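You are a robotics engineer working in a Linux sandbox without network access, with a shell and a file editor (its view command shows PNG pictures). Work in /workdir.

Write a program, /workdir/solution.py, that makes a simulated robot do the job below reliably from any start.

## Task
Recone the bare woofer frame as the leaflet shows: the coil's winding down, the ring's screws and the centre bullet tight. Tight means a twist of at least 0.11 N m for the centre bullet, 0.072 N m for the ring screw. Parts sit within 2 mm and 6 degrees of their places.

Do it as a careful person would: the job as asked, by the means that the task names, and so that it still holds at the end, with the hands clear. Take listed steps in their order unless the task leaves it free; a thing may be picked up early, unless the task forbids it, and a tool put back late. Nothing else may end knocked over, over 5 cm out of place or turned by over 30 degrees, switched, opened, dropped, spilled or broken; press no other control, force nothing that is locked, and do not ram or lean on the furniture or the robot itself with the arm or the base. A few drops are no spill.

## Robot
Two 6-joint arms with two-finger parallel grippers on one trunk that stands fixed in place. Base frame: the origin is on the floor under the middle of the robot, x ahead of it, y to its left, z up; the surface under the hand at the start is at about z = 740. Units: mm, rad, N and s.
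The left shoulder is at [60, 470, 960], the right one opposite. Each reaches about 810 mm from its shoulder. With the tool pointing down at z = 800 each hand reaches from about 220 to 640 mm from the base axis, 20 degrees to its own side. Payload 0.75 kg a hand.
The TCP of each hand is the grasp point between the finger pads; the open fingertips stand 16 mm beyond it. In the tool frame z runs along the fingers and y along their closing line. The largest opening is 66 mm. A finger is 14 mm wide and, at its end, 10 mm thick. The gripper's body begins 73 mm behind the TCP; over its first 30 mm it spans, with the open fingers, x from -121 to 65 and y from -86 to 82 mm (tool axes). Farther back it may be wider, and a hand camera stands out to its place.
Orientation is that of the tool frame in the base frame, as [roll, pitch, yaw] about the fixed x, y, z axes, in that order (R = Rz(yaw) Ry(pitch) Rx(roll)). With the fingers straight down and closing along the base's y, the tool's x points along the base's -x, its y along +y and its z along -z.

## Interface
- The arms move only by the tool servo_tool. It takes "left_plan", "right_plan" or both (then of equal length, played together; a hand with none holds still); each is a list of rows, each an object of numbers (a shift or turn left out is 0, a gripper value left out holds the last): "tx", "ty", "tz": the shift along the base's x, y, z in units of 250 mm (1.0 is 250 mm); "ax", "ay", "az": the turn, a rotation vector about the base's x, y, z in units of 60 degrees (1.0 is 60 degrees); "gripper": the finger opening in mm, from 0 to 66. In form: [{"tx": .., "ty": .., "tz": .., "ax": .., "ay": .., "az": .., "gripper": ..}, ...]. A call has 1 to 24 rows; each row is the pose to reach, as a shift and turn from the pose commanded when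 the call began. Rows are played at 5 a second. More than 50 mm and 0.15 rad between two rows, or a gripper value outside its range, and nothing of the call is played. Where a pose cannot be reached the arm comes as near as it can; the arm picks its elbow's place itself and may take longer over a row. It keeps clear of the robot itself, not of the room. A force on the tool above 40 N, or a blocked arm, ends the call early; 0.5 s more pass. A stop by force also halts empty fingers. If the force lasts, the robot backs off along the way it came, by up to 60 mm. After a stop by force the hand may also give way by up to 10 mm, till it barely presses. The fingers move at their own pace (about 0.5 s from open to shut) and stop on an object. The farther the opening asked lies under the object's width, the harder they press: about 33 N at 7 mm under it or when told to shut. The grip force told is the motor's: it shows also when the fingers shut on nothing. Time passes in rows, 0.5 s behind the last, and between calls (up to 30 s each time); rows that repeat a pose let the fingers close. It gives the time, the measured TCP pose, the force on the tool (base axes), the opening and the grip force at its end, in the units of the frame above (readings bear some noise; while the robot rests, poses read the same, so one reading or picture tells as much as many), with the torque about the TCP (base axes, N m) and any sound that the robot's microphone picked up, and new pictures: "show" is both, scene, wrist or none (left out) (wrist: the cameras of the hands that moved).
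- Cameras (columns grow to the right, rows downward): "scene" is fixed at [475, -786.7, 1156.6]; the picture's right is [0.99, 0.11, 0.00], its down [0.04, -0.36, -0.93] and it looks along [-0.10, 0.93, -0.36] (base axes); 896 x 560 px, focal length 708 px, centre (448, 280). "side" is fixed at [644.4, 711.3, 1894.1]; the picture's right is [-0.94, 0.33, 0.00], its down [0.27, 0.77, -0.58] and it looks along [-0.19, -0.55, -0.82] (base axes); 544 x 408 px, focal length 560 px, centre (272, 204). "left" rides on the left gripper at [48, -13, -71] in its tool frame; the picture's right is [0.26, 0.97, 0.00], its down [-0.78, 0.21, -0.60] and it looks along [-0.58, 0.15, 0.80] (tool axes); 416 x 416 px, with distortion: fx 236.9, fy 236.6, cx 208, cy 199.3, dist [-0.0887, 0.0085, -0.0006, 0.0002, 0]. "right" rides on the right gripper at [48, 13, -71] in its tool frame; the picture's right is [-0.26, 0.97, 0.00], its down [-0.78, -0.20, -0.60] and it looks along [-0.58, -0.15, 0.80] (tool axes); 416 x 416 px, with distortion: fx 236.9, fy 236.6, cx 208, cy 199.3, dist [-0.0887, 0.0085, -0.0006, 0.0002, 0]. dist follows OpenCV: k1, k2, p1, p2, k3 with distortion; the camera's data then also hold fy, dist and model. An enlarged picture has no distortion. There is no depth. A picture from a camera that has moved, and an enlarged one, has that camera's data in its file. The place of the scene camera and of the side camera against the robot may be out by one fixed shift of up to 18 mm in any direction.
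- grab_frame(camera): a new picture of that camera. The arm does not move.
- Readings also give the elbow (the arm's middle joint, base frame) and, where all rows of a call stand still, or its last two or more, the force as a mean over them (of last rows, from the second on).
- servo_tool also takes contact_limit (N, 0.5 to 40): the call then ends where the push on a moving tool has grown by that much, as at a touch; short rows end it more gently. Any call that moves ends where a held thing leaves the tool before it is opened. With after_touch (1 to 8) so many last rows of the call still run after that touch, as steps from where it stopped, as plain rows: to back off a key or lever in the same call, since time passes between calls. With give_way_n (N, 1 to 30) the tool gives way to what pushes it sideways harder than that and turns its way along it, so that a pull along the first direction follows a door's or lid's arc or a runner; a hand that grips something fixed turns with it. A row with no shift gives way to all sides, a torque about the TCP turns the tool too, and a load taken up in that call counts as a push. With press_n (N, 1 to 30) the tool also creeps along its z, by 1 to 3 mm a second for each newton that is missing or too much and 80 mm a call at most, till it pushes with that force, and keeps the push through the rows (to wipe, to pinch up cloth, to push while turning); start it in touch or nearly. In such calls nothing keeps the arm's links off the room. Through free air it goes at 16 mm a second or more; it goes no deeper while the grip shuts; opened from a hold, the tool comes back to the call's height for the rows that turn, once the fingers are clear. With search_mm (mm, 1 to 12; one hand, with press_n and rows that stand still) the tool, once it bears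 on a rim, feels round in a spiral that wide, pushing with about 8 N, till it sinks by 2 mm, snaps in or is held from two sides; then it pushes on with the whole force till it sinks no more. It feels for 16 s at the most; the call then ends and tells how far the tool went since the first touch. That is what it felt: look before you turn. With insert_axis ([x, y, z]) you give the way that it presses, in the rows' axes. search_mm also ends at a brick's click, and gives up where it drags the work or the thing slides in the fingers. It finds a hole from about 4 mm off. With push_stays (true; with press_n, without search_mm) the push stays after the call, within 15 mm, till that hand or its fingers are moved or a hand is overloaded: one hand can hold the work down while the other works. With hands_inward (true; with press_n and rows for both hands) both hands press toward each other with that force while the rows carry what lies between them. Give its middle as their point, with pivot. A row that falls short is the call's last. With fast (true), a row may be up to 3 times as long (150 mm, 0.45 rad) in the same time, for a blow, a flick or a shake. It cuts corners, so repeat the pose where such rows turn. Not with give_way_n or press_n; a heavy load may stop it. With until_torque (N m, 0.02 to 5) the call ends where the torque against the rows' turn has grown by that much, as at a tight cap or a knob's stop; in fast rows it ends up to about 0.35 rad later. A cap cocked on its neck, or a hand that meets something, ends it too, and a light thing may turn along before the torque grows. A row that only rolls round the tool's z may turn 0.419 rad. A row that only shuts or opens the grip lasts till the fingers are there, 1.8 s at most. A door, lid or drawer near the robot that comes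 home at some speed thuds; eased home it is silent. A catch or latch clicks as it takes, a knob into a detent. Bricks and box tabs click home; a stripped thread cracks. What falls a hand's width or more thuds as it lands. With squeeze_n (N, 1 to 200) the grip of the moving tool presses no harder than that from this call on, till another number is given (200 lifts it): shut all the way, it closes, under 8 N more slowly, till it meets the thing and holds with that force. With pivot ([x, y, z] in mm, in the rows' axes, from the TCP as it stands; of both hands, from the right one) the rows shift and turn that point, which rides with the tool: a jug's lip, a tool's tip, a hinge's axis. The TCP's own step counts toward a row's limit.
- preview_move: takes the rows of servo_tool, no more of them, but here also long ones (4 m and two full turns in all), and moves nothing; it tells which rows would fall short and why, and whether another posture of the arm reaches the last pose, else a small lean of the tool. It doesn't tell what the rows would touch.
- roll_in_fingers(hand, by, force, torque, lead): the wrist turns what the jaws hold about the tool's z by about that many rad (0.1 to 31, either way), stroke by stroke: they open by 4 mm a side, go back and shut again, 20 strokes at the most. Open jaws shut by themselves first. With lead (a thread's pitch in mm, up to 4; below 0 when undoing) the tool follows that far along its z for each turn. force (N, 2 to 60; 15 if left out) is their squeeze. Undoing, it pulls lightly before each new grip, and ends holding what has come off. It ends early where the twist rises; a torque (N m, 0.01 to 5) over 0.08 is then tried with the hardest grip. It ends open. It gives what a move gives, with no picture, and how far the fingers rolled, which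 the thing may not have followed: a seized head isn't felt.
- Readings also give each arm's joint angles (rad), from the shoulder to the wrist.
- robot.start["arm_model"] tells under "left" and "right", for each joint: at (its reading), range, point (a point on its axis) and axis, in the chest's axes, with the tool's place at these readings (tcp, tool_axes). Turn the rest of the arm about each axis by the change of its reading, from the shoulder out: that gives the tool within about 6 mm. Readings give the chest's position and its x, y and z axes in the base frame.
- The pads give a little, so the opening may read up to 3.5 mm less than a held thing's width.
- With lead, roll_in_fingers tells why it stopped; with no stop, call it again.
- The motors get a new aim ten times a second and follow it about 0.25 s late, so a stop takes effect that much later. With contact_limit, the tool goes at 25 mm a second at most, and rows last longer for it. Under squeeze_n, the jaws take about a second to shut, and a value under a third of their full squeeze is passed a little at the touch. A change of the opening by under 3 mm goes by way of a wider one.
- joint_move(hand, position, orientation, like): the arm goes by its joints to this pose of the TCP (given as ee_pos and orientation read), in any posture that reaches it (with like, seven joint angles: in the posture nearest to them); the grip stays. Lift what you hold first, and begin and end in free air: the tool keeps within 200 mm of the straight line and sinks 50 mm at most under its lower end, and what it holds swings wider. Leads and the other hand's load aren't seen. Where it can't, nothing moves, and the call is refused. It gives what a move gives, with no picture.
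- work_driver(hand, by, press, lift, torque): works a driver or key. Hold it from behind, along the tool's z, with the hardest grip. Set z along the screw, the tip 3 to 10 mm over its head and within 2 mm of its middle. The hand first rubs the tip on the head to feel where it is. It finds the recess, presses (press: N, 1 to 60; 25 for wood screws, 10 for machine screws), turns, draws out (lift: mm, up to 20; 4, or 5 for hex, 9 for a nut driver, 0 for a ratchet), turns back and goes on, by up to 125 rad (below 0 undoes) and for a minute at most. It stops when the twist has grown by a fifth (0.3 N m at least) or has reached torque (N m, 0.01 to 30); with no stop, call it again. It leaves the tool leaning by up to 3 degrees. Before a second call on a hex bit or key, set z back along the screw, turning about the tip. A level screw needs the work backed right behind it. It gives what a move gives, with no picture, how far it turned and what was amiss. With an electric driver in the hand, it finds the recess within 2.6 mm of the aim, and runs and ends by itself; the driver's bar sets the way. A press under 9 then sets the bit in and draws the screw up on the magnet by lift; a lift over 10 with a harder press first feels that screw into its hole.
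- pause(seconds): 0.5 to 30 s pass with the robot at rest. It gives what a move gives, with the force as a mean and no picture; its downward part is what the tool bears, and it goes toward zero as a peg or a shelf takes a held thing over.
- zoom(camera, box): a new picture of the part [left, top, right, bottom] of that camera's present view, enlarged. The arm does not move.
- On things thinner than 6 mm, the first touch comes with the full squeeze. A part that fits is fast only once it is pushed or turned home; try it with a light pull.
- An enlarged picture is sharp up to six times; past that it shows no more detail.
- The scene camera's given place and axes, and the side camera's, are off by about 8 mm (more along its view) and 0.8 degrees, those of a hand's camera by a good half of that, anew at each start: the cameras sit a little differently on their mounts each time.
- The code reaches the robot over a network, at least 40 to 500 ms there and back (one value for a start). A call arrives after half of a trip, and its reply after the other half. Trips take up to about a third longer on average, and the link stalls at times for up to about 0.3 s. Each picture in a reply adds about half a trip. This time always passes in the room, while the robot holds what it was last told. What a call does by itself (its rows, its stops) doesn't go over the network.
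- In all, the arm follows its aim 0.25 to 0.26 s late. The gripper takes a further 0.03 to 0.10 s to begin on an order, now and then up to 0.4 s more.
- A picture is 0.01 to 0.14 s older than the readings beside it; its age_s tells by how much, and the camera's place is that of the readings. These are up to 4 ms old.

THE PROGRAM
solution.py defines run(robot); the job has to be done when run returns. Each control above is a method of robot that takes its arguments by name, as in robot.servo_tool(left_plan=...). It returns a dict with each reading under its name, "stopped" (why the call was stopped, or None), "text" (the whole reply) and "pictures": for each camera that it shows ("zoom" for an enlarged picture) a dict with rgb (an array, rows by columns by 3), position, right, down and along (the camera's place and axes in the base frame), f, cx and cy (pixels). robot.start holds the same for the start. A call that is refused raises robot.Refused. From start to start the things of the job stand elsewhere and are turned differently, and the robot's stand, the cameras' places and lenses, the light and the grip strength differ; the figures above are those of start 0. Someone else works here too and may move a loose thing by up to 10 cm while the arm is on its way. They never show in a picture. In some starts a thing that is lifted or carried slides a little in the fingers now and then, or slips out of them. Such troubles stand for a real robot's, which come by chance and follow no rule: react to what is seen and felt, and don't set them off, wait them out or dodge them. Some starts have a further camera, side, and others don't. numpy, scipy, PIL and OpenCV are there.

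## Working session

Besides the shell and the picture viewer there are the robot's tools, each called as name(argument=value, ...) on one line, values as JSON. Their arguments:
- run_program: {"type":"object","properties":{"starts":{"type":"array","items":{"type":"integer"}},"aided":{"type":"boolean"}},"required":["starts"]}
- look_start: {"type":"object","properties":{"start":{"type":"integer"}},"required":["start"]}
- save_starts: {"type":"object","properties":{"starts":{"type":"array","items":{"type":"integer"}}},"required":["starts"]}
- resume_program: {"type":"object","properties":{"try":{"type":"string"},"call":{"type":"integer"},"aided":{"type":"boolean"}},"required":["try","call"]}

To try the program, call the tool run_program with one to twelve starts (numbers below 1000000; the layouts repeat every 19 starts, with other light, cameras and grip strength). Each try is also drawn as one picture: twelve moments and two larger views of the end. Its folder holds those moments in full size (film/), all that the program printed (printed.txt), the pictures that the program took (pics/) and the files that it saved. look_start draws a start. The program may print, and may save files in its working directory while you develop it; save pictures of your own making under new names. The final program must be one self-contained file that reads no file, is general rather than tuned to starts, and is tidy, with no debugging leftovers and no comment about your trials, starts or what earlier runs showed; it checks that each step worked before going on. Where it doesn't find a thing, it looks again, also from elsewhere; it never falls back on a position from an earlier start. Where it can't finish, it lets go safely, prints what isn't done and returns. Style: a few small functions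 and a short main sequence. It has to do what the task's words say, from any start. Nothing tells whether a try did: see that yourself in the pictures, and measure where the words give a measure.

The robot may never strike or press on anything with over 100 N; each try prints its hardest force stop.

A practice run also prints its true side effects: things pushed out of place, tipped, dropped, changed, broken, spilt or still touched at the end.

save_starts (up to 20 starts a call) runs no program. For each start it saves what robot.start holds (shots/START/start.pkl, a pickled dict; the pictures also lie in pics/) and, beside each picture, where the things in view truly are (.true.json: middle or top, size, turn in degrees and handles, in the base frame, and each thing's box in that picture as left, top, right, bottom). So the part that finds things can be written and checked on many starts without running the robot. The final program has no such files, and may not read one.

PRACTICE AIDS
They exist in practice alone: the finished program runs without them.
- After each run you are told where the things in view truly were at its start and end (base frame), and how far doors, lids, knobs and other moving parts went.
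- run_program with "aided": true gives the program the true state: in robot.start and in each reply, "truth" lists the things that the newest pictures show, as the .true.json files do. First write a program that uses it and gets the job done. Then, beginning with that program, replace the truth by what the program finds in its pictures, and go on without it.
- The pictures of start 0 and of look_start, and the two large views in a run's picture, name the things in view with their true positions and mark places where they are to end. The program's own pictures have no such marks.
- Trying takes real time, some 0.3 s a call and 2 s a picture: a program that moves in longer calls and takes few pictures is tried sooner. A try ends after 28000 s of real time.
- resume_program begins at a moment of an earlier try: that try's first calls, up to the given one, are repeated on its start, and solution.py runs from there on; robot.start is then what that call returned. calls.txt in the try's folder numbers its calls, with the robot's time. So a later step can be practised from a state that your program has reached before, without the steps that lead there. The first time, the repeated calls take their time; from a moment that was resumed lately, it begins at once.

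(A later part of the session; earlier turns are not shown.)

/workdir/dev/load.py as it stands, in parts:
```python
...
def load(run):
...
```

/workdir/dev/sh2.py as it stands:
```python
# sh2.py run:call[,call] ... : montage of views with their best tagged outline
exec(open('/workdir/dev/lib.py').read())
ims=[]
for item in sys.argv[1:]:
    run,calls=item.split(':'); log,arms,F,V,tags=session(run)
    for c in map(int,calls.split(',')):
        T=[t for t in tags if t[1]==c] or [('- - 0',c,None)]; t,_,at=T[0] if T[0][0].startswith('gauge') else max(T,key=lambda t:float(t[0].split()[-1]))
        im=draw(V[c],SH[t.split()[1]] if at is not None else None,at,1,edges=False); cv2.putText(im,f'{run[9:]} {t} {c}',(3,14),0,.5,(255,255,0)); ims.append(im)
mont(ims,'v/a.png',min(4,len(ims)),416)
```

run_program(starts=[190,193,204,192,197,198,199,200,202,205,206,208])

```text
start 190: the program ran to its end; ended at 1901 s after 993 calls; force stops 0; side effects: none; picture: runs/035_start190/film.png
truly, at the start (base frame, mm): bare woofer frame middle [360.0, -36.0, 776.0], turned -84.0 degrees; voice coil middle [370.0, 334.0, 760.0], turned 162.0 degrees; spider ring middle [331.0, 232.0, 754.0], turned -90.0 degrees; paper cone middle [498.0, 288.0, 754.0], turned -97.0 degrees; clamp ring middle [356.0, -216.0, 744.0], turned -88.0 degrees; centre bullet middle [605.0, -185.0, 777.0], turned -32.0 degrees; ring screw middle [470.0, -179.0, 749.0], turned -28.0 degrees; ring screw middle [520.0, 70.0, 749.0], turned -96.0 degrees; ring screw middle [472.0, -54.0, 749.0], turned 24.0 degrees; ring screw middle [468.0, -250.0, 749.0], turned -104.0 degrees; electric cross screwdriver middle [549.0, -248.0, 899.0], turned -90.0 degrees; way bar (green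 end pushed in: it drives in; red: o middle [544.0, -248.0, 848.0], slid to 5.0 (shut -5.0, open 5.0); cross screwdriver middle [550.0, -334.0, 841.0], turned -90.0 degrees; electric cross screwdriver shaft middle [550.0, -248.0, 795.0], turned to -0.0 degrees (shut 0.0, open 360.0)
truly, at the end (base frame, mm): bare woofer frame middle [363.0, -35.0, 776.0], turned -87.0 degrees; voice coil middle [363.0, -36.0, 772.0], turned 133.0 degrees; spider ring middle [363.0, -36.0, 778.0], turned -112.0 degrees; paper cone middle [363.0, -36.0, 796.0], turned -129.0 degrees; clamp ring middle [363.0, -35.0, 809.0], turned -87.0 degrees; centre bullet middle [363.0, -35.0, 803.0], turned 15.0 degrees; ring screw middle [317.0, -86.0, 808.0], turned 15.0 degrees; ring screw middle [408.0, 15.0, 808.0], turned -158.0 degrees; ring screw middle [413.0, -81.0, 808.0], turned -85.0 degrees; ring screw middle [312.0, 10.0, 808.0], turned -78.0 degrees; cross screwdriver middle [550.0, -334.0, 841.0], turned -90.0 degrees; electric cross screwdriver middle [549.0, -248.0, 899.0], turned -90.0 degrees; way bar (green end pushed in: it drives in; red: o middle [544.0, -248.0, 848.0], slid to 5.0 (shut -5.0, open 5.0); scrap tray middle [420.0, -590.0, 754.0], turned -90.0 degrees; electric cross screwdriver shaft middle [550.0, -248.0, 795.0], turned to -0.0 degrees (shut 0.0, open 360.0)
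truly, parts that move: way bar (green end pushed in: it drives in; red: o slides from -5 (shut) to 5 (open) mm: 5 at the start, 5 to 5 on the way, 5 at the end; electric cross screwdriver shaft turns from 0 (shut) to 360 (open) degrees: -0 at the start, -0 to -0 on the way, -0 at the end

start 193: the program ran to its end; ended at 1762 s after 1059 calls; force stops 0; side effects: none; picture: runs/035_start193/film.png
truly, at the start (base frame, mm): bare woofer frame middle [395.0, -33.0, 776.0], turned 97.0 degrees; voice coil middle [346.0, 326.0, 760.0], turned 85.0 degrees; spider ring middle [330.0, 224.0, 754.0], turned -93.0 degrees; paper cone middle [502.0, 287.0, 754.0], turned 58.0 degrees; clamp ring middle [405.0, -257.0, 744.0], turned -79.0 degrees; centre bullet middle [555.0, 13.0, 777.0], turned -114.0 degrees; ring screw middle [563.0, 138.0, 749.0], turned 44.0 degrees; ring screw middle [329.0, 124.0, 749.0], turned -111.0 degrees; ring screw middle [434.0, -302.0, 748.0], turned 99.0 degrees; ring screw middle [502.0, 87.0, 749.0], turned 119.0 degrees; electric cross screwdriver middle [549.0, -248.0, 899.0], turned -90.0 degrees; way bar (green end pushed in: it drives in; red: o middle [544.0, -248.0, 848.0], slid to 5.0 (shut -5.0, open 5.0); cross screwdriver middle [550.0, -334.0, 841.0], turned -90.0 degrees; electric cross screwdriver shaft middle [550.0, -248.0, 795.0], turned to -0.0 degrees (shut 0.0, open 360.0)
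truly, at the end (base frame, mm): bare woofer frame middle [379.0, -12.0, 776.0], turned 86.0 degrees; voice coil middle [379.0, -12.0, 772.0], turned 30.0 degrees; spider ring middle [379.0, -12.0, 778.0], turned -123.0 degrees; paper cone middle [379.0, -11.0, 796.0], turned 9.0 degrees; clamp ring middle [379.0, -11.0, 809.0], turned -140.0 degrees; centre bullet middle [379.0, -12.0, 803.0], turned -165.0 degrees; ring screw middle [327.0, -56.0, 808.0], turned -45.0 degrees; ring screw middle [334.0, 40.0, 808.0], turned 149.0 degrees; ring screw middle [423.0, -63.0, 808.0], turned 36.0 degrees; ring screw middle [430.0, 33.0, 808.0], turned 95.0 degrees; cross screwdriver middle [550.0, -334.0, 841.0], turned -90.0 degrees; electric cross screwdriver middle [549.0, -248.0, 899.0], turned -90.0 degrees; way bar (green end pushed in: it drives in; red: o middle [544.0, -248.0, 848.0], slid to 5.0 (shut -5.0, open 5.0); scrap tray middle [420.0, -590.0, 754.0], turned -90.0 degrees; electric cross screwdriver shaft middle [550.0, -248.0, 795.0], turned to -0.0 degrees (shut 0.0, open 360.0)
truly, parts that move: way bar (green end pushed in: it drives in; red: o slides from -5 (shut) to 5 (open) mm: 5 at the start, 5 to 5 on the way, 5 at the end; electric cross screwdriver shaft turns from 0 (shut) to 360 (open) degrees: -0 at the start, -0 to -0 on the way, -0 at the end
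Trying again: the ring slipped out of the fingers.
Trying again: the screw is not as it was.

start 204: the program ran to its end; ended at 1962 s after 1079 calls; force stops 0; side effects: none; picture: runs/035_start204/film.png
truly, at the start (base frame, mm): bare woofer frame middle [366.0, -10.0, 776.0], turned -4.0 degrees; voice coil middle [325.0, 119.0, 760.0], turned -123.0 degrees; spider ring middle [327.0, 226.0, 754.0], turned -90.0 degrees; paper cone middle [498.0, 230.0, 758.0], turned -72.0 degrees; clamp ring middle [387.0, -211.0, 744.0], turned -76.0 degrees; centre bullet middle [520.0, 57.0, 777.0], turned -82.0 degrees; ring screw middle [349.0, -216.0, 749.0], turned 72.0 degrees; ring screw middle [470.0, 98.0, 749.0], turned -156.0 degrees; ring screw middle [407.0, 103.0, 749.0], turned 118.0 degrees; ring screw middle [312.0, -189.0, 748.0], turned -112.0 degrees; electric cross screwdriver middle [549.0, -247.0, 899.0], turned -90.0 degrees; way bar (green end pushed in: it drives in; red: o middle [544.0, -247.0, 848.0], slid to 5.0 (shut -5.0, open 5.0); cross screwdriver middle [550.0, -334.0, 841.0], turned -90.0 degrees; electric cross screwdriver shaft middle [550.0, -247.0, 795.0], turned to -0.0 degrees (shut 0.0, open 360.0); leaflet middle [722.0, 61.0, 873.0], turned -99.0 degrees
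truly, at the end (base frame, mm): bare woofer frame middle [370.0, -8.0, 776.0], turned -20.0 degrees; voice coil middle [371.0, -9.0, 772.0], turned -149.0 degrees; spider ring middle [371.0, -9.0, 778.0], turned -126.0 degrees; paper cone middle [371.0, -8.0, 796.0], turned -137.0 degrees; clamp ring middle [371.0, -8.0, 809.0], turned -65.0 degrees; centre bullet middle [370.0, -8.0, 803.0], turned -121.0 degrees; ring screw middle [309.0, -37.0, 808.0], turned -74.0 degrees; ring screw middle [432.0, 21.0, 808.0], turned 180.0 degrees; ring screw middle [342.0, 53.0, 808.0], turned 90.0 degrees; ring screw middle [399.0, -70.0, 808.0], turned 18.0 degrees; cross screwdriver middle [550.0, -334.0, 841.0], turned -90.0 degrees; electric cross screwdriver middle [549.0, -247.0, 899.0], turned -90.0 degrees; way bar (green end pushed in: it drives in; red: o middle [544.0, -247.0, 848.0], slid to 5.0 (shut -5.0, open 5.0); scrap tray middle [420.0, -590.0, 754.0], turned -90.0 degrees; electric cross screwdriver shaft middle [550.0, -247.0, 795.0], turned to -0.0 degrees (shut 0.0, open 360.0)
truly, parts that move: way bar (green end pushed in: it drives in; red: o slides from -5 (shut) to 5 (open) mm: 5 at the start, 5 to 5 on the way, 5 at the end; electric cross screwdriver shaft turns from 0 (shut) to 360 (open) degrees: -0 at the start, -0 to -0 on the way, -0 at the end
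Trying again: the screw is not as it was.

start 192: the program ran to its end; ended at 1494 s after 929 calls; force stops 0; side effects: none; picture: runs/035_start192/film.png
truly, at the start (base frame, mm): bare woofer frame middle [371.0, 114.0, 776.0], turned -177.0 degrees; voice coil middle [504.0, 117.0, 760.0], turned -15.0 degrees; spider ring middle [329.0, 324.0, 754.0], turned -94.0 degrees; paper cone middle [470.0, 334.0, 758.0], turned 40.0 degrees; clamp ring middle [387.0, -117.0, 744.0], turned -52.0 degrees; centre bullet middle [519.0, 178.0, 777.0], turned 157.0 degrees; ring screw middle [295.0, -64.0, 749.0], turned 105.0 degrees; ring screw middle [471.0, 210.0, 749.0], turned -37.0 degrees; ring screw middle [491.0, 49.0, 749.0], turned 20.0 degrees; ring screw middle [481.0, -69.0, 749.0], turned -44.0 degrees; electric cross screwdriver middle [549.0, -148.0, 899.0], turned -90.0 degrees; way bar (green end pushed in: it drives in; red: o middle [544.0, -148.0, 848.0], slid to 5.0 (shut -5.0, open 5.0); electric cross screwdriver shaft middle [550.0, -148.0, 795.0], turned to -0.0 degrees (shut 0.0, open 360.0); cross screwdriver middle [550.0, -234.0, 841.0], turned -90.0 degrees
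truly, at the end (base frame, mm): bare woofer frame middle [368.0, 117.0, 776.0], turned 30.0 degrees; voice coil middle [368.0, 117.0, 772.0], turned 101.0 degrees; spider ring middle [367.0, 117.0, 778.0], turned 92.0 degrees; paper cone middle [368.0, 117.0, 796.0], turned -163.0 degrees; clamp ring middle [368.0, 117.0, 809.0], turned 165.0 degrees; centre bullet middle [368.0, 117.0, 803.0], turned -21.0 degrees; ring screw middle [351.0, 51.0, 808.0], turned -68.0 degrees; ring screw middle [302.0, 134.0, 808.0], turned 110.0 degrees; ring screw middle [433.0, 100.0, 808.0], turned 129.0 degrees; ring screw middle [385.0, 183.0, 808.0], turned 160.0 degrees; scrap tray middle [420.0, -490.0, 754.0], turned -90.0 degrees; cross screwdriver middle [550.0, -234.0, 841.0], turned -90.0 degrees; mini-speaker body middle [380.0, -680.0, 767.0], turned -90.0 degrees
truly, parts that move: way bar (green end pushed in: it drives in; red: o slides from -5 (shut) to 5 (open) mm: 5 at the start, 5 to 5 on the way, 5 at the end; electric cross screwdriver shaft turns from 0 (shut) to 360 (open) degrees: -0 at the start, -0 to -0 on the way, -0 at the end

start 197: the program ran to its end; ended at 1834 s after 1061 calls; force stops 0; side effects: none; picture: runs/035_start197/film.png
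truly, at the start (base frame, mm): bare woofer frame middle [351.0, -48.0, 776.0], turned 91.0 degrees; voice coil middle [491.0, 69.0, 760.0], turned -23.0 degrees; spider ring middle [335.0, 230.0, 754.0], turned -90.0 degrees; paper cone middle [475.0, 180.0, 762.0], turned -90.0 degrees; clamp ring middle [401.0, -321.0, 744.0], turned -98.0 degrees; centre bullet middle [480.0, -94.0, 777.0], turned 9.0 degrees; ring screw middle [294.0, 117.0, 749.0], turned -154.0 degrees; ring screw middle [358.0, -189.0, 749.0], turned -5.0 degrees; ring screw middle [381.0, 98.0, 749.0], turned -101.0 degrees; ring screw middle [567.0, 175.0, 749.0], turned -47.0 degrees; electric cross screwdriver middle [549.0, -248.0, 899.0], turned -90.0 degrees; way bar (green end pushed in: it drives in; red: o middle [544.0, -248.0, 848.0], slid to 5.0 (shut -5.0, open 5.0); electric cross screwdriver shaft middle [550.0, -248.0, 795.0], turned to -0.0 degrees (shut 0.0, open 360.0); cross screwdriver middle [550.0, -334.0, 841.0], turned -90.0 degrees
truly, at the end (base frame, mm): bare woofer frame middle [447.0, 45.0, 776.0], turned -96.0 degrees; voice coil middle [447.0, 45.0, 772.0], turned 135.0 degrees; spider ring middle [447.0, 45.0, 778.0], turned 68.0 degrees; paper cone middle [447.0, 46.0, 796.0], turned 58.0 degrees; clamp ring middle [447.0, 45.0, 809.0], turned 84.0 degrees; centre bullet middle [447.0, 45.0, 803.0], turned 44.0 degrees; ring screw middle [490.0, -7.0, 808.0], turned -21.0 degrees; ring screw middle [404.0, 98.0, 808.0], turned -68.0 degrees; ring screw middle [394.0, 2.0, 808.0], turned 175.0 degrees; ring screw middle [500.0, 88.0, 808.0], turned -11.0 degrees; cross screwdriver middle [550.0, -334.0, 841.0], turned -90.0 degrees; electric cross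 screwdriver middle [549.0, -248.0, 899.0], turned -90.0 degrees; way bar (green end pushed in: it drives in; red: o middle [544.0, -248.0, 848.0], slid to 5.0 (shut -5.0, open 5.0); scrap tray middle [420.0, -590.0, 754.0], turned -90.0 degrees; electric cross screwdriver shaft middle [550.0, -248.0, 795.0], turned to -0.0 degrees (shut 0.0, open 360.0)
truly, parts that move: way bar (green end pushed in: it drives in; red: o slides from -5 (shut) to 5 (open) mm: 5 at the start, 5 to 5 on the way, 5 at the end; electric cross screwdriver shaft turns from 0 (shut) to 360 (open) degrees: -0 at the start, -0 to -0 on the way, -0 at the end
Trying again: the bullet is not as it was.

start 198: the program ran to its end; ended at 1449 s after 931 calls; force stops 0; side effects: none; picture: runs/035_start198/film.png
truly, at the start (base frame, mm): bare woofer frame middle [365.0, -76.0, 776.0], turned 85.0 degrees; voice coil middle [535.0, -64.0, 760.0], turned 160.0 degrees; spider ring middle [335.0, 130.0, 754.0], turned -90.0 degrees; paper cone middle [517.0, 114.0, 758.0], turned -146.0 degrees; clamp ring middle [385.0, -320.0, 744.0], turned -90.0 degrees; centre bullet middle [573.0, -128.0, 777.0], turned 90.0 degrees; ring screw middle [297.0, 43.0, 749.0], turned 61.0 degrees; ring screw middle [426.0, -426.0, 749.0], turned -48.0 degrees; ring screw middle [477.0, -270.0, 749.0], turned 46.0 degrees; ring screw middle [359.0, -207.0, 749.0], turned -61.0 degrees; electric cross screwdriver middle [549.0, -347.0, 899.0], turned -90.0 degrees; way bar (green end pushed in: it drives in; red: o middle [544.0, -347.0, 848.0], slid to 5.0 (shut -5.0, open 5.0); cross screwdriver middle [550.0, -434.0, 841.0], turned -90.0 degrees; electric cross screwdriver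 shaft middle [550.0, -347.0, 795.0], turned to -0.0 degrees (shut 0.0, open 360.0); leaflet middle [739.0, 12.0, 873.0], turned -94.0 degrees
truly, at the end (base frame, mm): bare woofer frame middle [368.0, -79.0, 776.0], turned -12.0 degrees; voice coil middle [368.0, -79.0, 772.0], turned 73.0 degrees; spider ring middle [368.0, -80.0, 778.0], turned 162.0 degrees; paper cone middle [368.0, -80.0, 796.0], turned 75.0 degrees; clamp ring middle [368.0, -80.0, 809.0], turned 168.0 degrees; centre bullet middle [368.0, -79.0, 803.0], turned -45.0 degrees; ring screw middle [404.0, -137.0, 808.0], turned -48.0 degrees; ring screw middle [331.0, -22.0, 808.0], turned -70.0 degrees; ring screw middle [425.0, -43.0, 808.0], turned 151.0 degrees; electric cross screwdriver middle [549.0, -347.0, 899.0], turned -90.0 degrees; cross screwdriver middle [550.0, -434.0, 841.0], turned -90.0 degrees; way bar (green end pushed in: it drives in; red: o middle [544.0, -347.0, 848.0], slid to 5.0 (shut -5.0, open 5.0); electric cross screwdriver shaft middle [550.0, -347.0, 795.0], turned to -0.0 degrees (shut 0.0, open 360.0)
truly, parts that move: way bar (green end pushed in: it drives in; red: o slides from -5 (shut) to 5 (open) mm: 5 at the start, 5 to 5 on the way, 5 at the end; electric cross screwdriver shaft turns from 0 (shut) to 360 (open) degrees: -0 at the start, -0 to -0 on the way, -0 at the end

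start 199: the program ran to its end; ended at 1879 s after 973 calls; force stops 0; side effects: none; picture: runs/035_start199/film.png
truly, at the start (base frame, mm): bare woofer frame middle [368.0, -18.0, 776.0], turned -90.0 degrees; voice coil middle [324.0, 117.0, 760.0], turned 84.0 degrees; spider ring middle [335.0, 230.0, 754.0], turned -91.0 degrees; paper cone middle [475.0, 180.0, 762.0], turned -90.0 degrees; clamp ring middle [395.0, -254.0, 744.0], turned -91.0 degrees; centre bullet middle [528.0, 42.0, 777.0], turned -85.0 degrees; ring screw middle [376.0, -119.0, 749.0], turned 37.0 degrees; ring screw middle [596.0, 231.0, 749.0], turned -158.0 degrees; ring screw middle [491.0, 76.0, 749.0], turned 162.0 degrees; ring screw middle [332.0, -131.0, 749.0], turned -76.0 degrees; electric cross screwdriver middle [549.0, -247.0, 899.0], turned -90.0 degrees; way bar (green end pushed in: it drives in; red: o middle [544.0, -247.0, 848.0], slid to 5.0 (shut -5.0, open 5.0); cross screwdriver middle [550.0, -334.0, 841.0], turned -90.0 degrees; electric cross screwdriver shaft middle [550.0, -247.0, 795.0], turned to -0.0 degrees (shut 0.0, open 360.0)
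truly, at the end (base frame, mm): bare woofer frame middle [370.0, -15.0, 776.0], turned -95.0 degrees; voice coil middle [370.0, -16.0, 772.0], turned 66.0 degrees; spider ring middle [370.0, -16.0, 778.0], turned -120.0 degrees; paper cone middle [370.0, -16.0, 796.0], turned -110.0 degrees; clamp ring middle [370.0, -15.0, 809.0], turned -50.0 degrees; centre bullet middle [370.0, -15.0, 803.0], turned -118.0 degrees; ring screw middle [318.0, -59.0, 808.0], turned -32.0 degrees; ring screw middle [326.0, 36.0, 808.0], turned 101.0 degrees; ring screw middle [422.0, 28.0, 808.0], turned 107.0 degrees; ring screw middle [413.0, -67.0, 808.0], turned -137.0 degrees; cross screwdriver middle [550.0, -334.0, 841.0], turned -90.0 degrees; electric cross screwdriver middle [549.0, -247.0, 899.0], turned -90.0 degrees; way bar (green end pushed in: it drives in; red: o middle [544.0, -247.0, 848.0], slid to 5.0 (shut -5.0, open 5.0); scrap tray middle [420.0, -590.0, 754.0], turned -90.0 degrees
truly, parts that move: way bar (green end pushed in: it drives in; red: o slides from -5 (shut) to 5 (open) mm: 5 at the start, 5 to 5 on the way, 5 at the end; electric cross screwdriver shaft turns from 0 (shut) to 360 (open) degrees: -0 at the start, -0 to -0 on the way, -0 at the end

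start 200: the program ran to its end; ended at 1641 s after 1003 calls; force stops 0; side effects: none; picture: runs/035_start200/film.png
truly, at the start (base frame, mm): bare woofer frame middle [377.0, 22.0, 776.0], turned -87.0 degrees; voice coil middle [316.0, 398.0, 760.0], turned 11.0 degrees; spider ring middle [335.0, 280.0, 754.0], turned -90.0 degrees; paper cone middle [464.0, 281.0, 758.0], turned -126.0 degrees; clamp ring middle [361.0, -159.0, 744.0], turned -95.0 degrees; centre bullet middle [517.0, 156.0, 777.0], turned 169.0 degrees; ring screw middle [455.0, 150.0, 749.0], turned 104.0 degrees; ring screw middle [472.0, -126.0, 749.0], turned 177.0 degrees; ring screw middle [421.0, -244.0, 749.0], turned -151.0 degrees; ring screw middle [479.0, -69.0, 749.0], turned -163.0 degrees; electric cross screwdriver middle [549.0, -197.0, 899.0], turned -90.0 degrees; way bar (green end pushed in: it drives in; red: o middle [544.0, -197.0, 848.0], slid to 5.0 (shut -5.0, open 5.0); cross screwdriver middle [550.0, -284.0, 841.0], turned -90.0 degrees; electric cross screwdriver shaft middle [550.0, -197.0, 795.0], turned to -0.0 degrees (shut 0.0, open 360.0); leaflet middle [723.0, 45.0, 873.0], turned -85.0 degrees
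truly, at the end (base frame, mm): bare woofer frame middle [377.0, 22.0, 776.0], turned -95.0 degrees; voice coil middle [378.0, 22.0, 772.0], turned -38.0 degrees; spider ring middle [377.0, 22.0, 778.0], turned -117.0 degrees; paper cone middle [378.0, 22.0, 796.0], turned 175.0 degrees; clamp ring middle [377.0, 22.0, 809.0], turned -50.0 degrees; centre bullet middle [377.0, 22.0, 803.0], turned 126.0 degrees; ring screw middle [429.0, 66.0, 808.0], turned -6.0 degrees; ring screw middle [325.0, -21.0, 808.0], turned 10.0 degrees; ring screw middle [334.0, 74.0, 808.0], turned 173.0 degrees; ring screw middle [421.0, -30.0, 808.0], turned 175.0 degrees; scrap tray middle [420.0, -540.0, 754.0], turned -90.0 degrees; cross screwdriver middle [550.0, -284.0, 841.0], turned -90.0 degrees; electric cross screwdriver middle [549.0, -197.0, 899.0], turned -90.0 degrees; way bar (green end pushed in: it drives in; red: o middle [544.0, -197.0, 848.0], slid to 5.0 (shut -5.0, open 5.0)
truly, parts that move: way bar (green end pushed in: it drives in; red: o slides from -5 (shut) to 5 (open) mm: 5 at the start, 5 to 5 on the way, 5 at the end; electric cross screwdriver shaft turns from 0 (shut) to 360 (open) degrees: -0 at the start, -0 to -0 on the way, -0 at the end

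start 202: the program ran to its end; ended at 1650 s after 958 calls; force stops 0; side effects: none; picture: runs/035_start202/film.png
truly, at the start (base frame, mm): bare woofer frame middle [331.0, -43.0, 776.0], turned -84.0 degrees; voice coil middle [515.0, 28.0, 760.0], turned 142.0 degrees; spider ring middle [289.0, 179.0, 754.0], turned -83.0 degrees; paper cone middle [449.0, 235.0, 754.0], turned 170.0 degrees; clamp ring middle [316.0, -282.0, 744.0], turned -72.0 degrees; centre bullet middle [518.0, 81.0, 777.0], turned 123.0 degrees; ring screw middle [436.0, -61.0, 749.0], turned -100.0 degrees; ring screw middle [333.0, -282.0, 749.0], turned -59.0 degrees; ring screw middle [432.0, -295.0, 749.0], turned -141.0 degrees; ring screw middle [495.0, -33.0, 749.0], turned 142.0 degrees; electric cross screwdriver middle [499.0, -298.0, 899.0], turned -90.0 degrees; cross screwdriver middle [500.0, -384.0, 841.0], turned -90.0 degrees; way bar (green end pushed in: it drives in; red: o middle [494.0, -298.0, 848.0], slid to 5.0 (shut -5.0, open 5.0); electric cross screwdriver shaft middle [500.0, -298.0, 795.0], turned to -0.0 degrees (shut 0.0, open 360.0); leaflet middle [702.0, 7.0, 873.0], turned -82.0 degrees; scrap tray middle [370.0, -640.0, 754.0], turned -90.0 degrees
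truly, at the end (base frame, mm): bare woofer frame middle [331.0, -42.0, 776.0], turned -136.0 degrees; voice coil middle [331.0, -42.0, 772.0], turned 110.0 degrees; spider ring middle [331.0, -43.0, 778.0], turned -142.0 degrees; paper cone middle [331.0, -43.0, 796.0], turned 90.0 degrees; clamp ring middle [331.0, -42.0, 809.0], turned -91.0 degrees; centre bullet middle [331.0, -42.0, 803.0], turned 46.0 degrees; ring screw middle [329.0, -110.0, 808.0], turned 61.0 degrees; ring screw middle [332.0, 26.0, 808.0], turned -96.0 degrees; ring screw middle [263.0, -41.0, 808.0], turned -26.0 degrees; ring screw middle [399.0, -44.0, 808.0], turned 40.0 degrees; electric cross screwdriver middle [499.0, -298.0, 899.0], turned -90.0 degrees; cross screwdriver middle [500.0, -384.0, 841.0], turned -90.0 degrees; way bar (green end pushed in: it drives in; red: o middle [494.0, -298.0, 848.0], slid to 5.0 (shut -5.0, open 5.0); electric cross screwdriver shaft middle [500.0, -298.0, 795.0], turned to -0.0 degrees (shut 0.0, open 360.0)
truly, parts that move: way bar (green end pushed in: it drives in; red: o slides from -5 (shut) to 5 (open) mm: 5 at the start, 5 to 5 on the way, 5 at the end; electric cross screwdriver shaft turns from 0 (shut) to 360 (open) degrees: -0 at the start, -0 to -0 on the way, -0 at the end

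start 205: the program ran to its end; ended at 1585 s after 1017 calls; force stops 0; side effects: none; picture: runs/035_start205/film.png
truly, at the start (base frame, mm): bare woofer frame middle [356.0, 131.0, 776.0], turned 8.0 degrees; voice coil middle [331.0, 260.0, 760.0], turned -105.0 degrees; spider ring middle [333.0, 327.0, 754.0], turned -89.0 degrees; paper cone middle [483.0, 368.0, 754.0], turned -124.0 degrees; clamp ring middle [383.0, -134.0, 744.0], turned -87.0 degrees; centre bullet middle [475.0, 172.0, 777.0], turned 99.0 degrees; ring screw middle [584.0, 84.0, 749.0], turned -44.0 degrees; ring screw middle [394.0, -7.0, 749.0], turned -123.0 degrees; ring screw middle [484.0, -106.0, 749.0], turned 164.0 degrees; electric cross screwdriver middle [549.0, -148.0, 899.0], turned -90.0 degrees; way bar (green end pushed in: it drives in; red: o middle [544.0, -148.0, 848.0], slid to 5.0 (shut -5.0, open 5.0); electric cross screwdriver shaft middle [550.0, -148.0, 795.0], turned to -0.0 degrees (shut 0.0, open 360.0); cross screwdriver middle [550.0, -234.0, 841.0], turned -90.0 degrees; leaflet middle [726.0, 243.0, 873.0], turned -84.0 degrees
truly, at the end (base frame, mm): bare woofer frame middle [354.0, 137.0, 776.0], turned -4.0 degrees; voice coil middle [354.0, 137.0, 772.0], turned -106.0 degrees; spider ring middle [354.0, 137.0, 778.0], turned -117.0 degrees; paper cone middle [354.0, 138.0, 796.0], turned -173.0 degrees; clamp ring middle [354.0, 138.0, 809.0], turned -4.0 degrees; centre bullet middle [354.0, 137.0, 803.0], turned 53.0 degrees; ring screw middle [399.0, 86.0, 808.0], turned -118.0 degrees; ring screw middle [303.0, 93.0, 808.0], turned 167.0 degrees; ring screw middle [310.0, 189.0, 808.0], turned 151.0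 degrees; ring screw middle [406.0, 182.0, 808.0], turned -64.0 degrees; scrap tray middle [420.0, -490.0, 754.0], turned -90.0 degrees; cross screwdriver middle [550.0, -234.0, 841.0], turned -90.0 degrees; electric cross screwdriver middle [549.0, -148.0, 899.0], turned -90.0 degrees
truly, parts that move: way bar (green end pushed in: it drives in; red: o slides from -5 (shut) to 5 (open) mm: 5 at the start, 5 to 5 on the way, 5 at the end; electric cross screwdriver shaft turns from 0 (shut) to 360 (open) degrees: -0 at the start, -0 to -0 on the way, -0 at the end
Trying again: the bullet has not gone all the way down.

start 206: the program ran to its end; ended at 1720 s after 969 calls; force stops 0; side effects: none; picture: runs/035_start206/film.png
truly, at the start (base frame, mm): bare woofer frame middle [406.0, 19.0, 776.0], turned -167.0 degrees; voice coil middle [418.0, 227.0, 760.0], turned -162.0 degrees; spider ring middle [335.0, 280.0, 754.0], turned -90.0 degrees; paper cone middle [453.0, 326.0, 754.0], turned -93.0 degrees; clamp ring middle [364.0, -218.0, 744.0], turned -72.0 degrees; centre bullet middle [551.0, 242.0, 777.0], turned 157.0 degrees; ring screw middle [357.0, 171.0, 749.0], turned -70.0 degrees; ring screw middle [378.0, -117.0, 749.0], turned 167.0 degrees; ring screw middle [476.0, 135.0, 749.0], turned -92.0 degrees; ring screw middle [475.0, -120.0, 749.0], turned -15.0 degrees; electric cross screwdriver middle [549.0, -197.0, 899.0], turned -90.0 degrees; way bar (green end pushed in: it drives in; red: o middle [544.0, -197.0, 848.0], slid to 5.0 (shut -5.0, open 5.0); electric cross screwdriver shaft middle [550.0, -197.0, 795.0], turned to -0.0 degrees (shut 0.0, open 360.0); cross screwdriver middle [550.0,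 -284.0, 841.0], turned -90.0 degrees; leaflet middle [744.0, 41.0, 873.0], turned -100.0 degrees
truly, at the end (base frame, mm): bare woofer frame middle [382.0, -14.0, 776.0], turned -178.0 degrees; voice coil middle [382.0, -14.0, 772.0], turned -139.0 degrees; spider ring middle [382.0, -14.0, 778.0], turned -114.0 degrees; paper cone middle [382.0, -14.0, 796.0], turned -137.0 degrees; clamp ring middle [382.0, -14.0, 809.0], turned 2.0 degrees; centre bullet middle [382.0, -14.0, 803.0], turned 123.0 degrees; ring screw middle [332.0, 33.0, 808.0], turned 41.0 degrees; ring screw middle [431.0, -60.0, 808.0], turned 136.0 degrees; ring screw middle [428.0, 36.0, 808.0], turned -147.0 degrees; ring screw middle [335.0, -63.0, 808.0], turned 173.0 degrees; cross screwdriver middle [550.0, -284.0, 841.0], turned -90.0 degrees; scrap tray middle [420.0, -540.0, 754.0], turned -90.0 degrees; electric cross screwdriver middle [549.0, -197.0, 899.0], turned -90.0 degrees; way bar (green end pushed in: it drives in; red: o middle [544.0, -197.0, 848.0], slid to 5.0 (shut -5.0, open 5.0)
truly, parts that move: way bar (green end pushed in: it drives in; red: o slides from -5 (shut) to 5 (open) mm: 5 at the start, 5 to 5 on the way, 5 at the end; electric cross screwdriver shaft turns from 0 (shut) to 360 (open) degrees: -0 at the start, -0 to -0 on the way, -0 at the end

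start 208: the program ran to its end; ended at 1819 s after 1095 calls; force stops 0; side effects: none; picture: runs/035_start208/film.png
truly, at the start (base frame, mm): bare woofer frame middle [359.0, 1.0, 776.0], turned -8.0 degrees; voice coil middle [561.0, 212.0, 760.0], turned -88.0 degrees; spider ring middle [341.0, 283.0, 754.0], turned -87.0 degrees; paper cone middle [471.0, 342.0, 754.0], turned -158.0 degrees; clamp ring middle [401.0, -202.0, 744.0], turned 178.0 degrees; centre bullet middle [432.0, 125.0, 777.0], turned -166.0 degrees; ring screw middle [405.0, 162.0, 749.0], turned 47.0 degrees; ring screw middle [308.0, 127.0, 749.0], turned 90.0 degrees; ring screw middle [511.0, 55.0, 749.0], turned -39.0 degrees; ring screw middle [494.0, -23.0, 749.0], turned -9.0 degrees; electric cross screwdriver middle [549.0, -198.0, 899.0], turned -90.0 degrees; way bar (green end pushed in: it drives in; red: o middle [544.0, -198.0, 848.0], slid to 5.0 (shut -5.0, open 5.0); cross screwdriver middle [550.0, -284.0, 841.0], turned -90.0 degrees; electric cross screwdriver shaft middle [550.0, -198.0, 795.0], turned to -0.0 degrees (shut 0.0, open 360.0)
truly, at the end (base frame, mm): bare woofer frame middle [367.0, 4.0, 776.0], turned -66.0 degrees; voice coil middle [366.0, 4.0, 772.0], turned -178.0 degrees; spider ring middle [366.0, 4.0, 778.0], turned -173.0 degrees; paper cone middle [366.0, 4.0, 796.0], turned 110.0 degrees; clamp ring middle [366.0, 4.0, 809.0], turned 159.0 degrees; centre bullet middle [367.0, 4.0, 803.0], turned 5.0 degrees; ring screw middle [303.0, 29.0, 808.0], turned -78.0 degrees; ring screw middle [391.0, 68.0, 808.0], turned -54.0 degrees; ring screw middle [430.0, -20.0, 808.0], turned 22.0 degrees; ring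 screw middle [343.0, -59.0, 808.0], turned 37.0 degrees; scrap tray middle [420.0, -540.0, 754.0], turned -90.0 degrees; cross screwdriver middle [550.0, -284.0, 841.0], turned -90.0 degrees; electric cross screwdriver middle [549.0, -198.0, 899.0], turned -90.0 degrees; way bar (green end pushed in: it drives in; red: o middle [544.0, -198.0, 848.0], slid to 5.0 (shut -5.0, open 5.0)
truly, parts that move: way bar (green end pushed in: it drives in; red: o slides from -5 (shut) to 5 (open) mm: 5 at the start, 5 to 5 on the way, 5 at the end; electric cross screwdriver shaft turns from 0 (shut) to 360 (open) degrees: -0 at the start, -0 to -0 on the way, -0 at the end
Trying again: the screw is no longer under the hand.
```

```bash
cd /workdir; for s in 192 197 198; do echo == $s; python3 - <<EOF
import re,pickle,numpy as np
tags=pickle.load(open('runs/035_start$s/tags.pkl','rb'))
last=None
for t,c,at in tags:
    if t.startswith('watch_woofer frame'):
        v=(round(at[0,3]),round(at[1,3]),round(np.degrees(np.arctan2(at[1,0],at[0,0]))))
        if last is None or max(abs(a-b) for a,b in zip(v,last))>3: print(c,v,end='; '); last=v
print()
EOF
grep "^> \(tighten\|insert\|draw\|gather\)\|TROUBLE" runs/035_start$s/out.txt | cut -c1-90; done
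```

```text
== 192
124 (372, 121, -41); 717 (371, 122, -46); 923 (370, 124, -59); 
> insert 121 t 293.4 w 495 cpu 72 left
> insert 168 t 348.9 w 579 cpu 78 left
> insert 214 t 400.7 w 656 cpu 84 left
> insert 259 t 458.8 w 750 cpu 90 right
> insert 301 t 525.6 w 869 cpu 107 left
> insert 344 t 580.1 w 971 cpu 120 left
> insert 390 t 643.9 w 1087 cpu 133 right
> insert 447 t 712.9 w 1216 cpu 147 right
> tighten 477 t 746.2 w 1311 cpu 152 screw [-68.   0.  73.] t0
> tighten 560 t 894.4 w 1570 cpu 156 screw [ 0. 68. 73.] t0
> tighten 642 t 1036.5 w 1879 cpu 159 screw [ -0. -68.  73.] t0
> tighten 721 t 1173.1 w 2183 cpu 162 screw [68.  0. 73.] t0
> insert 831 t 1349.6 w 2601 cpu 166 left
> tighten 862 t 1379.4 w 2656 cpu 167 bullet [ 0.  0. 67.] t0
== 197
128 (350, -52, -45); 865 (450, 41, -46); 1054 (447, 40, -52); 
> insert 125 t 299.3 w 431 cpu 59 left
> insert 187 t 377.0 w 569 cpu 69 left
> insert 233 t 434.4 w 658 cpu 75 left
> insert 278 t 497.0 w 751 cpu 82 right
> insert 323 t 570.1 w 879 cpu 98 left
> insert 367 t 637.8 w 1010 cpu 113 right
> insert 413 t 700.9 w 1110 cpu 122 left
> insert 458 t 758.4 w 1212 cpu 132 left
> tighten 487 t 794.2 w 1286 cpu 138 screw [ -0. -68.  73.] t0
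> tighten 587 t 987.1 w 1614 cpu 142 screw [68.  0. 73.] t0
> tighten 688 t 1165.8 w 1922 cpu 146 screw [-68.   0.  73.] t0
> tighten 764 t 1314.7 w 2188 cpu 149 screw [ 0. 68. 73.] t0
< TROUBLE pick the bullet is not as it was
> gather 877 t 1515.9 w 2614 cpu 153 bullet
> insert 957 t 1662.5 w 2752 cpu 166 right
> tighten 990 t 1699.3 w 2820 cpu 168 bullet [ 0.  0. 67.] t0
== 198
125 (366, -77, 40); 638 (369, -80, 44); 852 (368, -81, 40); 912 (368, -81, 32); 
> insert 123 t 280.5 w 443 cpu 65 right
> insert 171 t 337.2 w 530 cpu 72 left
> insert 217 t 386.5 w 611 cpu 77 left
> insert 264 t 444.9 w 704 cpu 84 right
> insert 306 t 502.2 w 825 cpu 102 right
> insert 350 t 559.8 w 947 cpu 118 right
> insert 395 t 615.2 w 1051 cpu 130 right
> insert 441 t 667.9 w 1144 cpu 142 right
> tighten 469 t 696.2 w 1218 cpu 148 screw [-68.   0.  73.] t0
> tighten 546 t 827.5 w 1420 cpu 151 screw [ -0. -68.  73.] t0
> tighten 642 t 991.4 w 1739 cpu 154 screw [ 0. 68. 73.] t0
> tighten 736 t 1150.4 w 2035 cpu 158 screw [68.  0. 73.] t0
> insert 827 t 1298.9 w 2276 cpu 163 right
> tighten 856 t 1324.8 w 2327 cpu 164 bullet [ 0.  0. 67.] t0
```

View /workdir/runs/035_start198/film.png

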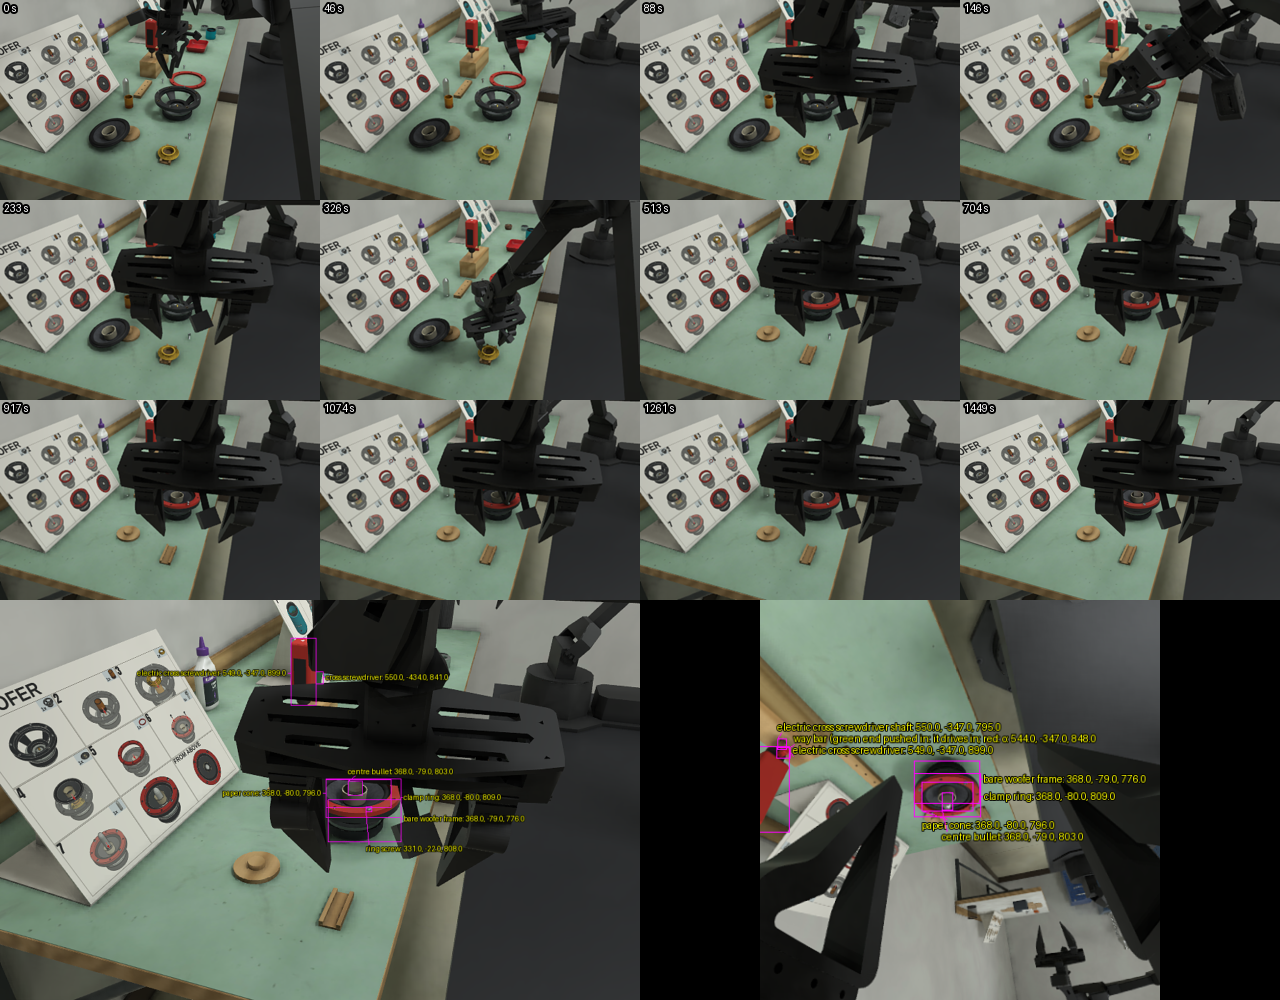

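```bash
cd /workdir && sed -n '/> tighten 764/,/> gather/p' runs/035_start197/out.txt | grep -v "^      c" | cut -c1-170 | tail -42; for s in 192 198; do echo == $s; awk '/> tighten.*bullet/{f=1} f' runs/035_start$s/out.txt | grep "roll\|fit\|ST" | cut -c1-150 | tail -22; done
```

```text
    grip 828 7.5 33.0
    roll 829 3.6 3.592 {} tw -0.04  [400.72  -6.42 812.59] [ -6.5 -10.2   0.2] 7.5
   ST turned 32.31 held False [] []
    roll 830 -3.6 -3.571 {} tw 0.01  [399.15  -4.69 813.88] [-14.5 -19.4  -1.2] 14.9
      h 831 4 [-1.08  0.1   2.61] -> [-0.48  0.9   2.47] 0.3 [ 0.  9. -8. -4.  5.]
    grip 835 7.6 33.0
    roll 836 3.6 3.598 {'until_torque': 0.03} tw -0.05  [401.8   -5.26 814.06] [2.9 2.2 2.7] 7.3
   ST turned 35.91 held False [] []
    roll 837 -3.6 -3.591 {} tw 0.06  [399.69  -4.13 813.76] [-13.6 -17.5  -1.4] 14.3
      h 838 4 [-0.58  0.6   2.96] -> [-0.99 -0.6   1.5 ] 0.4 [2. 5. 1. 0. 4.]
    grip 842 7.9 32.7
    !! 843 ['stopped in row 9 (right hand): the torque grew by the amount asked; the commanded pose is now the measured one']
    roll 843 3.6 2.499 {'until_torque': 0.03} tw 0.03 STOP [400.78  -5.48 812.67] [-1.4 -3.4 -0.9] 7.9
    roll 845 1.1 1.091 {} tw -0.04  [400.32  -6.67 812.32] [-5.2 -7.8  0. ] 7.9
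   ST turned 38.41 held True [] []
    roll 846 -3.59 -3.548 {} tw 0.26  [405.59 -10.63 811.33] [9.9 9.3 2.3] 16.7
    !! 847 ['stopped in row 3 (right hand): the held thing left the tool; the commanded pose is now the measured one']
      h 847 4 [ 5.3  -5.74  0.84] -> [ 0.58 -1.51  1.92] 0.5 [-0. 19.  9.  0.  4.]
    grip 851 8.1 32.8
    !! 852 ['stopped in row 6 (right hand): the torque grew by the amount asked; the commanded pose is now the measured one']
    roll 852 3.6 1.016 {'until_torque': 0.03} tw 0.03 STOP [400.95  -6.62 812.5 ] [-4.6 -7.1 -0.6] 8.1
    roll 854 2.4 2.391 {} tw -0.17  [401.    -7.02 812.3 ] [-0.1 -1.7  2.6] 7.8
   ST turned 39.42 held True [] []
    roll 855 -3.41 -3.384 {} tw -0.01  [398.06  -6.9  812.54] [ -8.5 -11.8   1.2] 14.6
      h 856 2 [-2.01 -2.    2.05] -> [-0.5  -0.3   2.18] 0.2 [-1.  6.  3. -3. -6.]
    grip 858 7.6 33.0
    !! 859 ['stopped in row 4 (right hand): the torque grew by the amount asked; the commanded pose is now the measured one']
    roll 859 3.6 0.134 {'until_torque': 0.03} tw 0.02 STOP [399.84  -5.41 813.09] [-17.4 -25.5  -3.1] 7.7
    roll 861 2.4 2.395 {} tw -0.12  [401.88  -5.99 813.48] [7.9 9.3 3.4] 7.7
   ST turned 39.56 held True [] []
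> sighted 865 t 1503.0 w 2597 cpu 152 right screw
  fit watch_woofer/s frame [865] [0. 0. 0.] [0. 0. 0.] 0.0 at [350.8 -51.4 779. ]
  fit find/s frame [867] [0.01 0.22 0.  ] [0. 0. 2.] 0.7 at [450.4  40.7 779. ]
  fit watch_woofer frame [865, 866] [-0.17  0.42  0.  ] [0.  0.  1.6] 0.51 at [450.2  41.1 779. ]
  fit sighted screw [868, 869] [-0.84  1.11  0.43] [-1.2 -0.6  0. ] 0.83 at [498.3  89.6 808.4]
< sighted screw [498.3  89.6 808.4] t1
> plan 870 t 1503.0 w 2604 cpu 152
< plan right bullet [479.  -99.5 777. ] t0 tilt 24 span 475 place 0
> pick 870 t 1503.0 w 2605 cpu 153 right bullet [479.  -99.5 777. ] t0
  fit pick bullet [873] [0. 0. 0.] [0. 0. 0.] 0.0 at [479.  -99.5 777. ]
< TROUBLE pick the bullet is not as it was
> gather 877 t 1515.9 w 2614 cpu 153 bullet
== 192
    roll 892 3.6 3.579 {} tw -0.07  [369.98 123.86 819.78] [-1.8  2.5  0.1] 21.6
   ST turned 14.34 held False [] []
    roll 893 -3.58 -3.55 {} tw 0.02  [369.78 123.1  819.86] [-3.9  5.  -0.7] 29.3
    roll 896 3.6 3.581 {} tw -0.04  [369.71 123.59 819.4 ] [-4.2  5.8  0.1] 21.4
   ST turned 17.92 held False [] []
    roll 897 -3.59 -3.567 {} tw 0.02  [369.81 123.1  819.38] [ 6.3 -7.1  2. ] 29.3
    roll 901 3.6 3.58 {} tw 0.01  [369.55 124.36 818.21] [ 3.3 -2.1 -1.1] 21.0
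   ST turned 21.50 held False [] []
    roll 902 -3.58 -3.544 {} tw 0.06  [368.48 124.66 818.04] [-8.5 10.  -0.4] 29.4
    roll 906 3.6 3.59 {'until_torque': 0.06} tw -0.09  [369.25 123.83 817.5 ] [ 0.8 -0.5  1.1] 21.4
   ST turned 25.09 held False [] []
    roll 907 -3.58 -3.559 {} tw 0.07  [369.15 123.58 817.49] [-0.9 -0.8 -0.2] 28.4
    roll 910 3.6 2.605 {'until_torque': 0.06} tw 0.18 STOP [369.26 123.55 816.98] [-5.6  7.5  0. ] 21.4
    roll 912 0.12 0.091 {} tw -0.34  [369.24 123.55 816.98] [-2.5  2.7  0.1] 21.4
   ST turned 27.70 held True [] []
    roll 913 -2.7 -2.661 {} tw 0.06  [369.17 123.46 817.28] [-1.   0.2 -2.3] 28.6
    roll 917 3.6 0.045 {'until_torque': 0.06} tw 0.17 STOP [369.39 123.06 817.27] [-5.4  7.1 -0.4] 21.4
    roll 919 0.12 0.097 {} tw -0.33  [369.27 122.72 817.26] [ 2.  -3.3  1.2] 21.4
   ST turned 27.74 held True [] []
  fit watch_woofer/s frame [923] [ 0.02 -0.35  0.  ] [0.  0.  0.5] 0.62 at [369.6 123.3 779. ]
  fit watch_woofer frame [923, 924] [0.41 0.27 0.  ] [0.  0.  0.6] 0.65 at [369.6 123.5 779. ]
  fit sighted bullet [925, 926] [-1.27 -0.11  1.78] [-0.4  0.7  0. ] 0.76 at [368.8 123.7 804.8]
== 198
   ST turned 17.93 held False [] []
    roll 889 -3.58 -3.554 {} tw 0.04  [367.94 -81.77 818.89] [2.4 2.3 0.4] 28.6
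    roll 892 3.6 3.582 {} tw -0.03  [367.86 -80.7  818.28] [-5.3 -5.6  0.9] 21.4
   ST turned 21.51 held False [] []
    roll 893 -3.58 -3.548 {} tw 0.02  [367.84 -81.12 818.28] [1.7 1.5 1.2] 29.5
    roll 896 3.6 3.579 {'until_torque': 0.06} tw -0.07  [368.34 -81.83 817.99] [-0.3 -1.2  0.3] 21.4
   ST turned 25.09 held False [] []
    roll 897 -3.59 -3.567 {} tw 0.01  [367.5  -81.97 817.48] [-7.9 -8.3 -2.3] 29.5
    roll 900 3.6 2.53 {'until_torque': 0.06} tw 0.14 STOP [367.81 -81.1  817.37] [4.4 5.8 1.6] 21.2
    roll 902 0.12 0.098 {} tw -0.37  [367.9  -81.07 817.36] [3.7 4.8 0.5] 21.2
   ST turned 27.62 held True [] []
    roll 903 -2.62 -2.592 {} tw 0.02  [367.75 -80.44 817.32] [3.4 6.1 1.3] 29.5
    roll 906 3.6 0.017 {'until_torque': 0.06} tw 0.19 STOP [368.73 -81.36 817.63] [-3.  -2.8  0.6] 21.5
    roll 908 0.12 0.092 {} tw -0.34  [368.72 -81.26 817.57] [3.4 3.4 0.4] 21.5
   ST turned 27.64 held True [] []
  fit watch_woofer/s frame [912] [-0.    0.45  0.  ] [0.  0.  0.2] 0.63 at [368.4 -81.  779. ]
  fit watch_woofer frame [912, 913] [-0.01  0.45  0.  ] [0.  0.  0.1] 0.68 at [368.  -80.6 779. ]
  fit sighted bullet [914, 915] [ 0.6  -0.43  2.03] [-0.5 -0.5  0. ] 0.86 at [368.2 -80.7 805. ]
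  fit recognise/s bullet [918, 922, 928] [0.18 0.68 0.13] [ 0.7 -0.2  0. ] 0.77 at [367.7 -80.1 804.7]
  fit recognise/s bullet [918, 922, 928] [ 0.4   0.19 -0.  ] [ 0.2 -0.4  0. ] 0.78 at [367.7 -80.2 804.7]
  fit recognise/s bullet [918, 922, 928] [-0.79  0.65 -0.55] [ 0.6  0.9 -0. ] 0.76 at [367.8 -80.2 804.7]
  fit recognise/s bullet [918, 922, 928] [0. 0. 0.] [0. 0. 0.] 0.0 at [ 364.7 -102.2  816.2]
```

```bash
cd /workdir && export OMP_NUM_THREADS=1 OPENBLAS_NUM_THREADS=1 && grep "fit sighted screw\|< sighted screw" runs/035_start198/out.txt | cut -c1-140 | tail -8; c=$(grep "fit watch_woofer frame" runs/035_start198/out.txt | tail -1 | sed 's/.*frame \[\([0-9]*\), \([0-9]*\)\].*/\1,\2/'); c2=$(grep "fit watch_woofer frame" runs/035_start197/out.txt | tail -5 | sed 's/.*frame \[\([0-9]*\), \([0-9]*\)\].*/\2/' | tr '\n' ',' | sed 's/,$//'); echo $c $c2; python3 dev/sh2.py 035_start198:$c 035_start197:$c2
```

```text
  fit sighted screw [544, 545] [ 0.19  0.12 -0.04] [ 0.3  0.1 -0. ] 0.78 at [ 319.  -125.2  808. ]
< sighted screw [ 319.  -125.2  808. ] t0
  fit sighted screw [640, 641] [-0.24  0.28 -0.3 ] [-0.2  0.8  0. ] 0.77 at [ 416.  -129.4  807.7]
< sighted screw [ 416.  -129.4  807.7] t1
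  fit sighted screw [734, 735] [-0.53 -0.03 -0.04] [-0.3  0.5  0. ] 0.82 at [320.8 -29.1 808. ]
< sighted screw [320.8 -29.1 808. ] t1
  fit sighted screw [812, 813] [-0.45 -0.09 -0.2 ] [-1.2  1.  -0. ] 0.86 at [419.8 -37.6 807.8]
< sighted screw [419.8 -37.6 807.8] t2
912,913 866,961,987,998,1055
```

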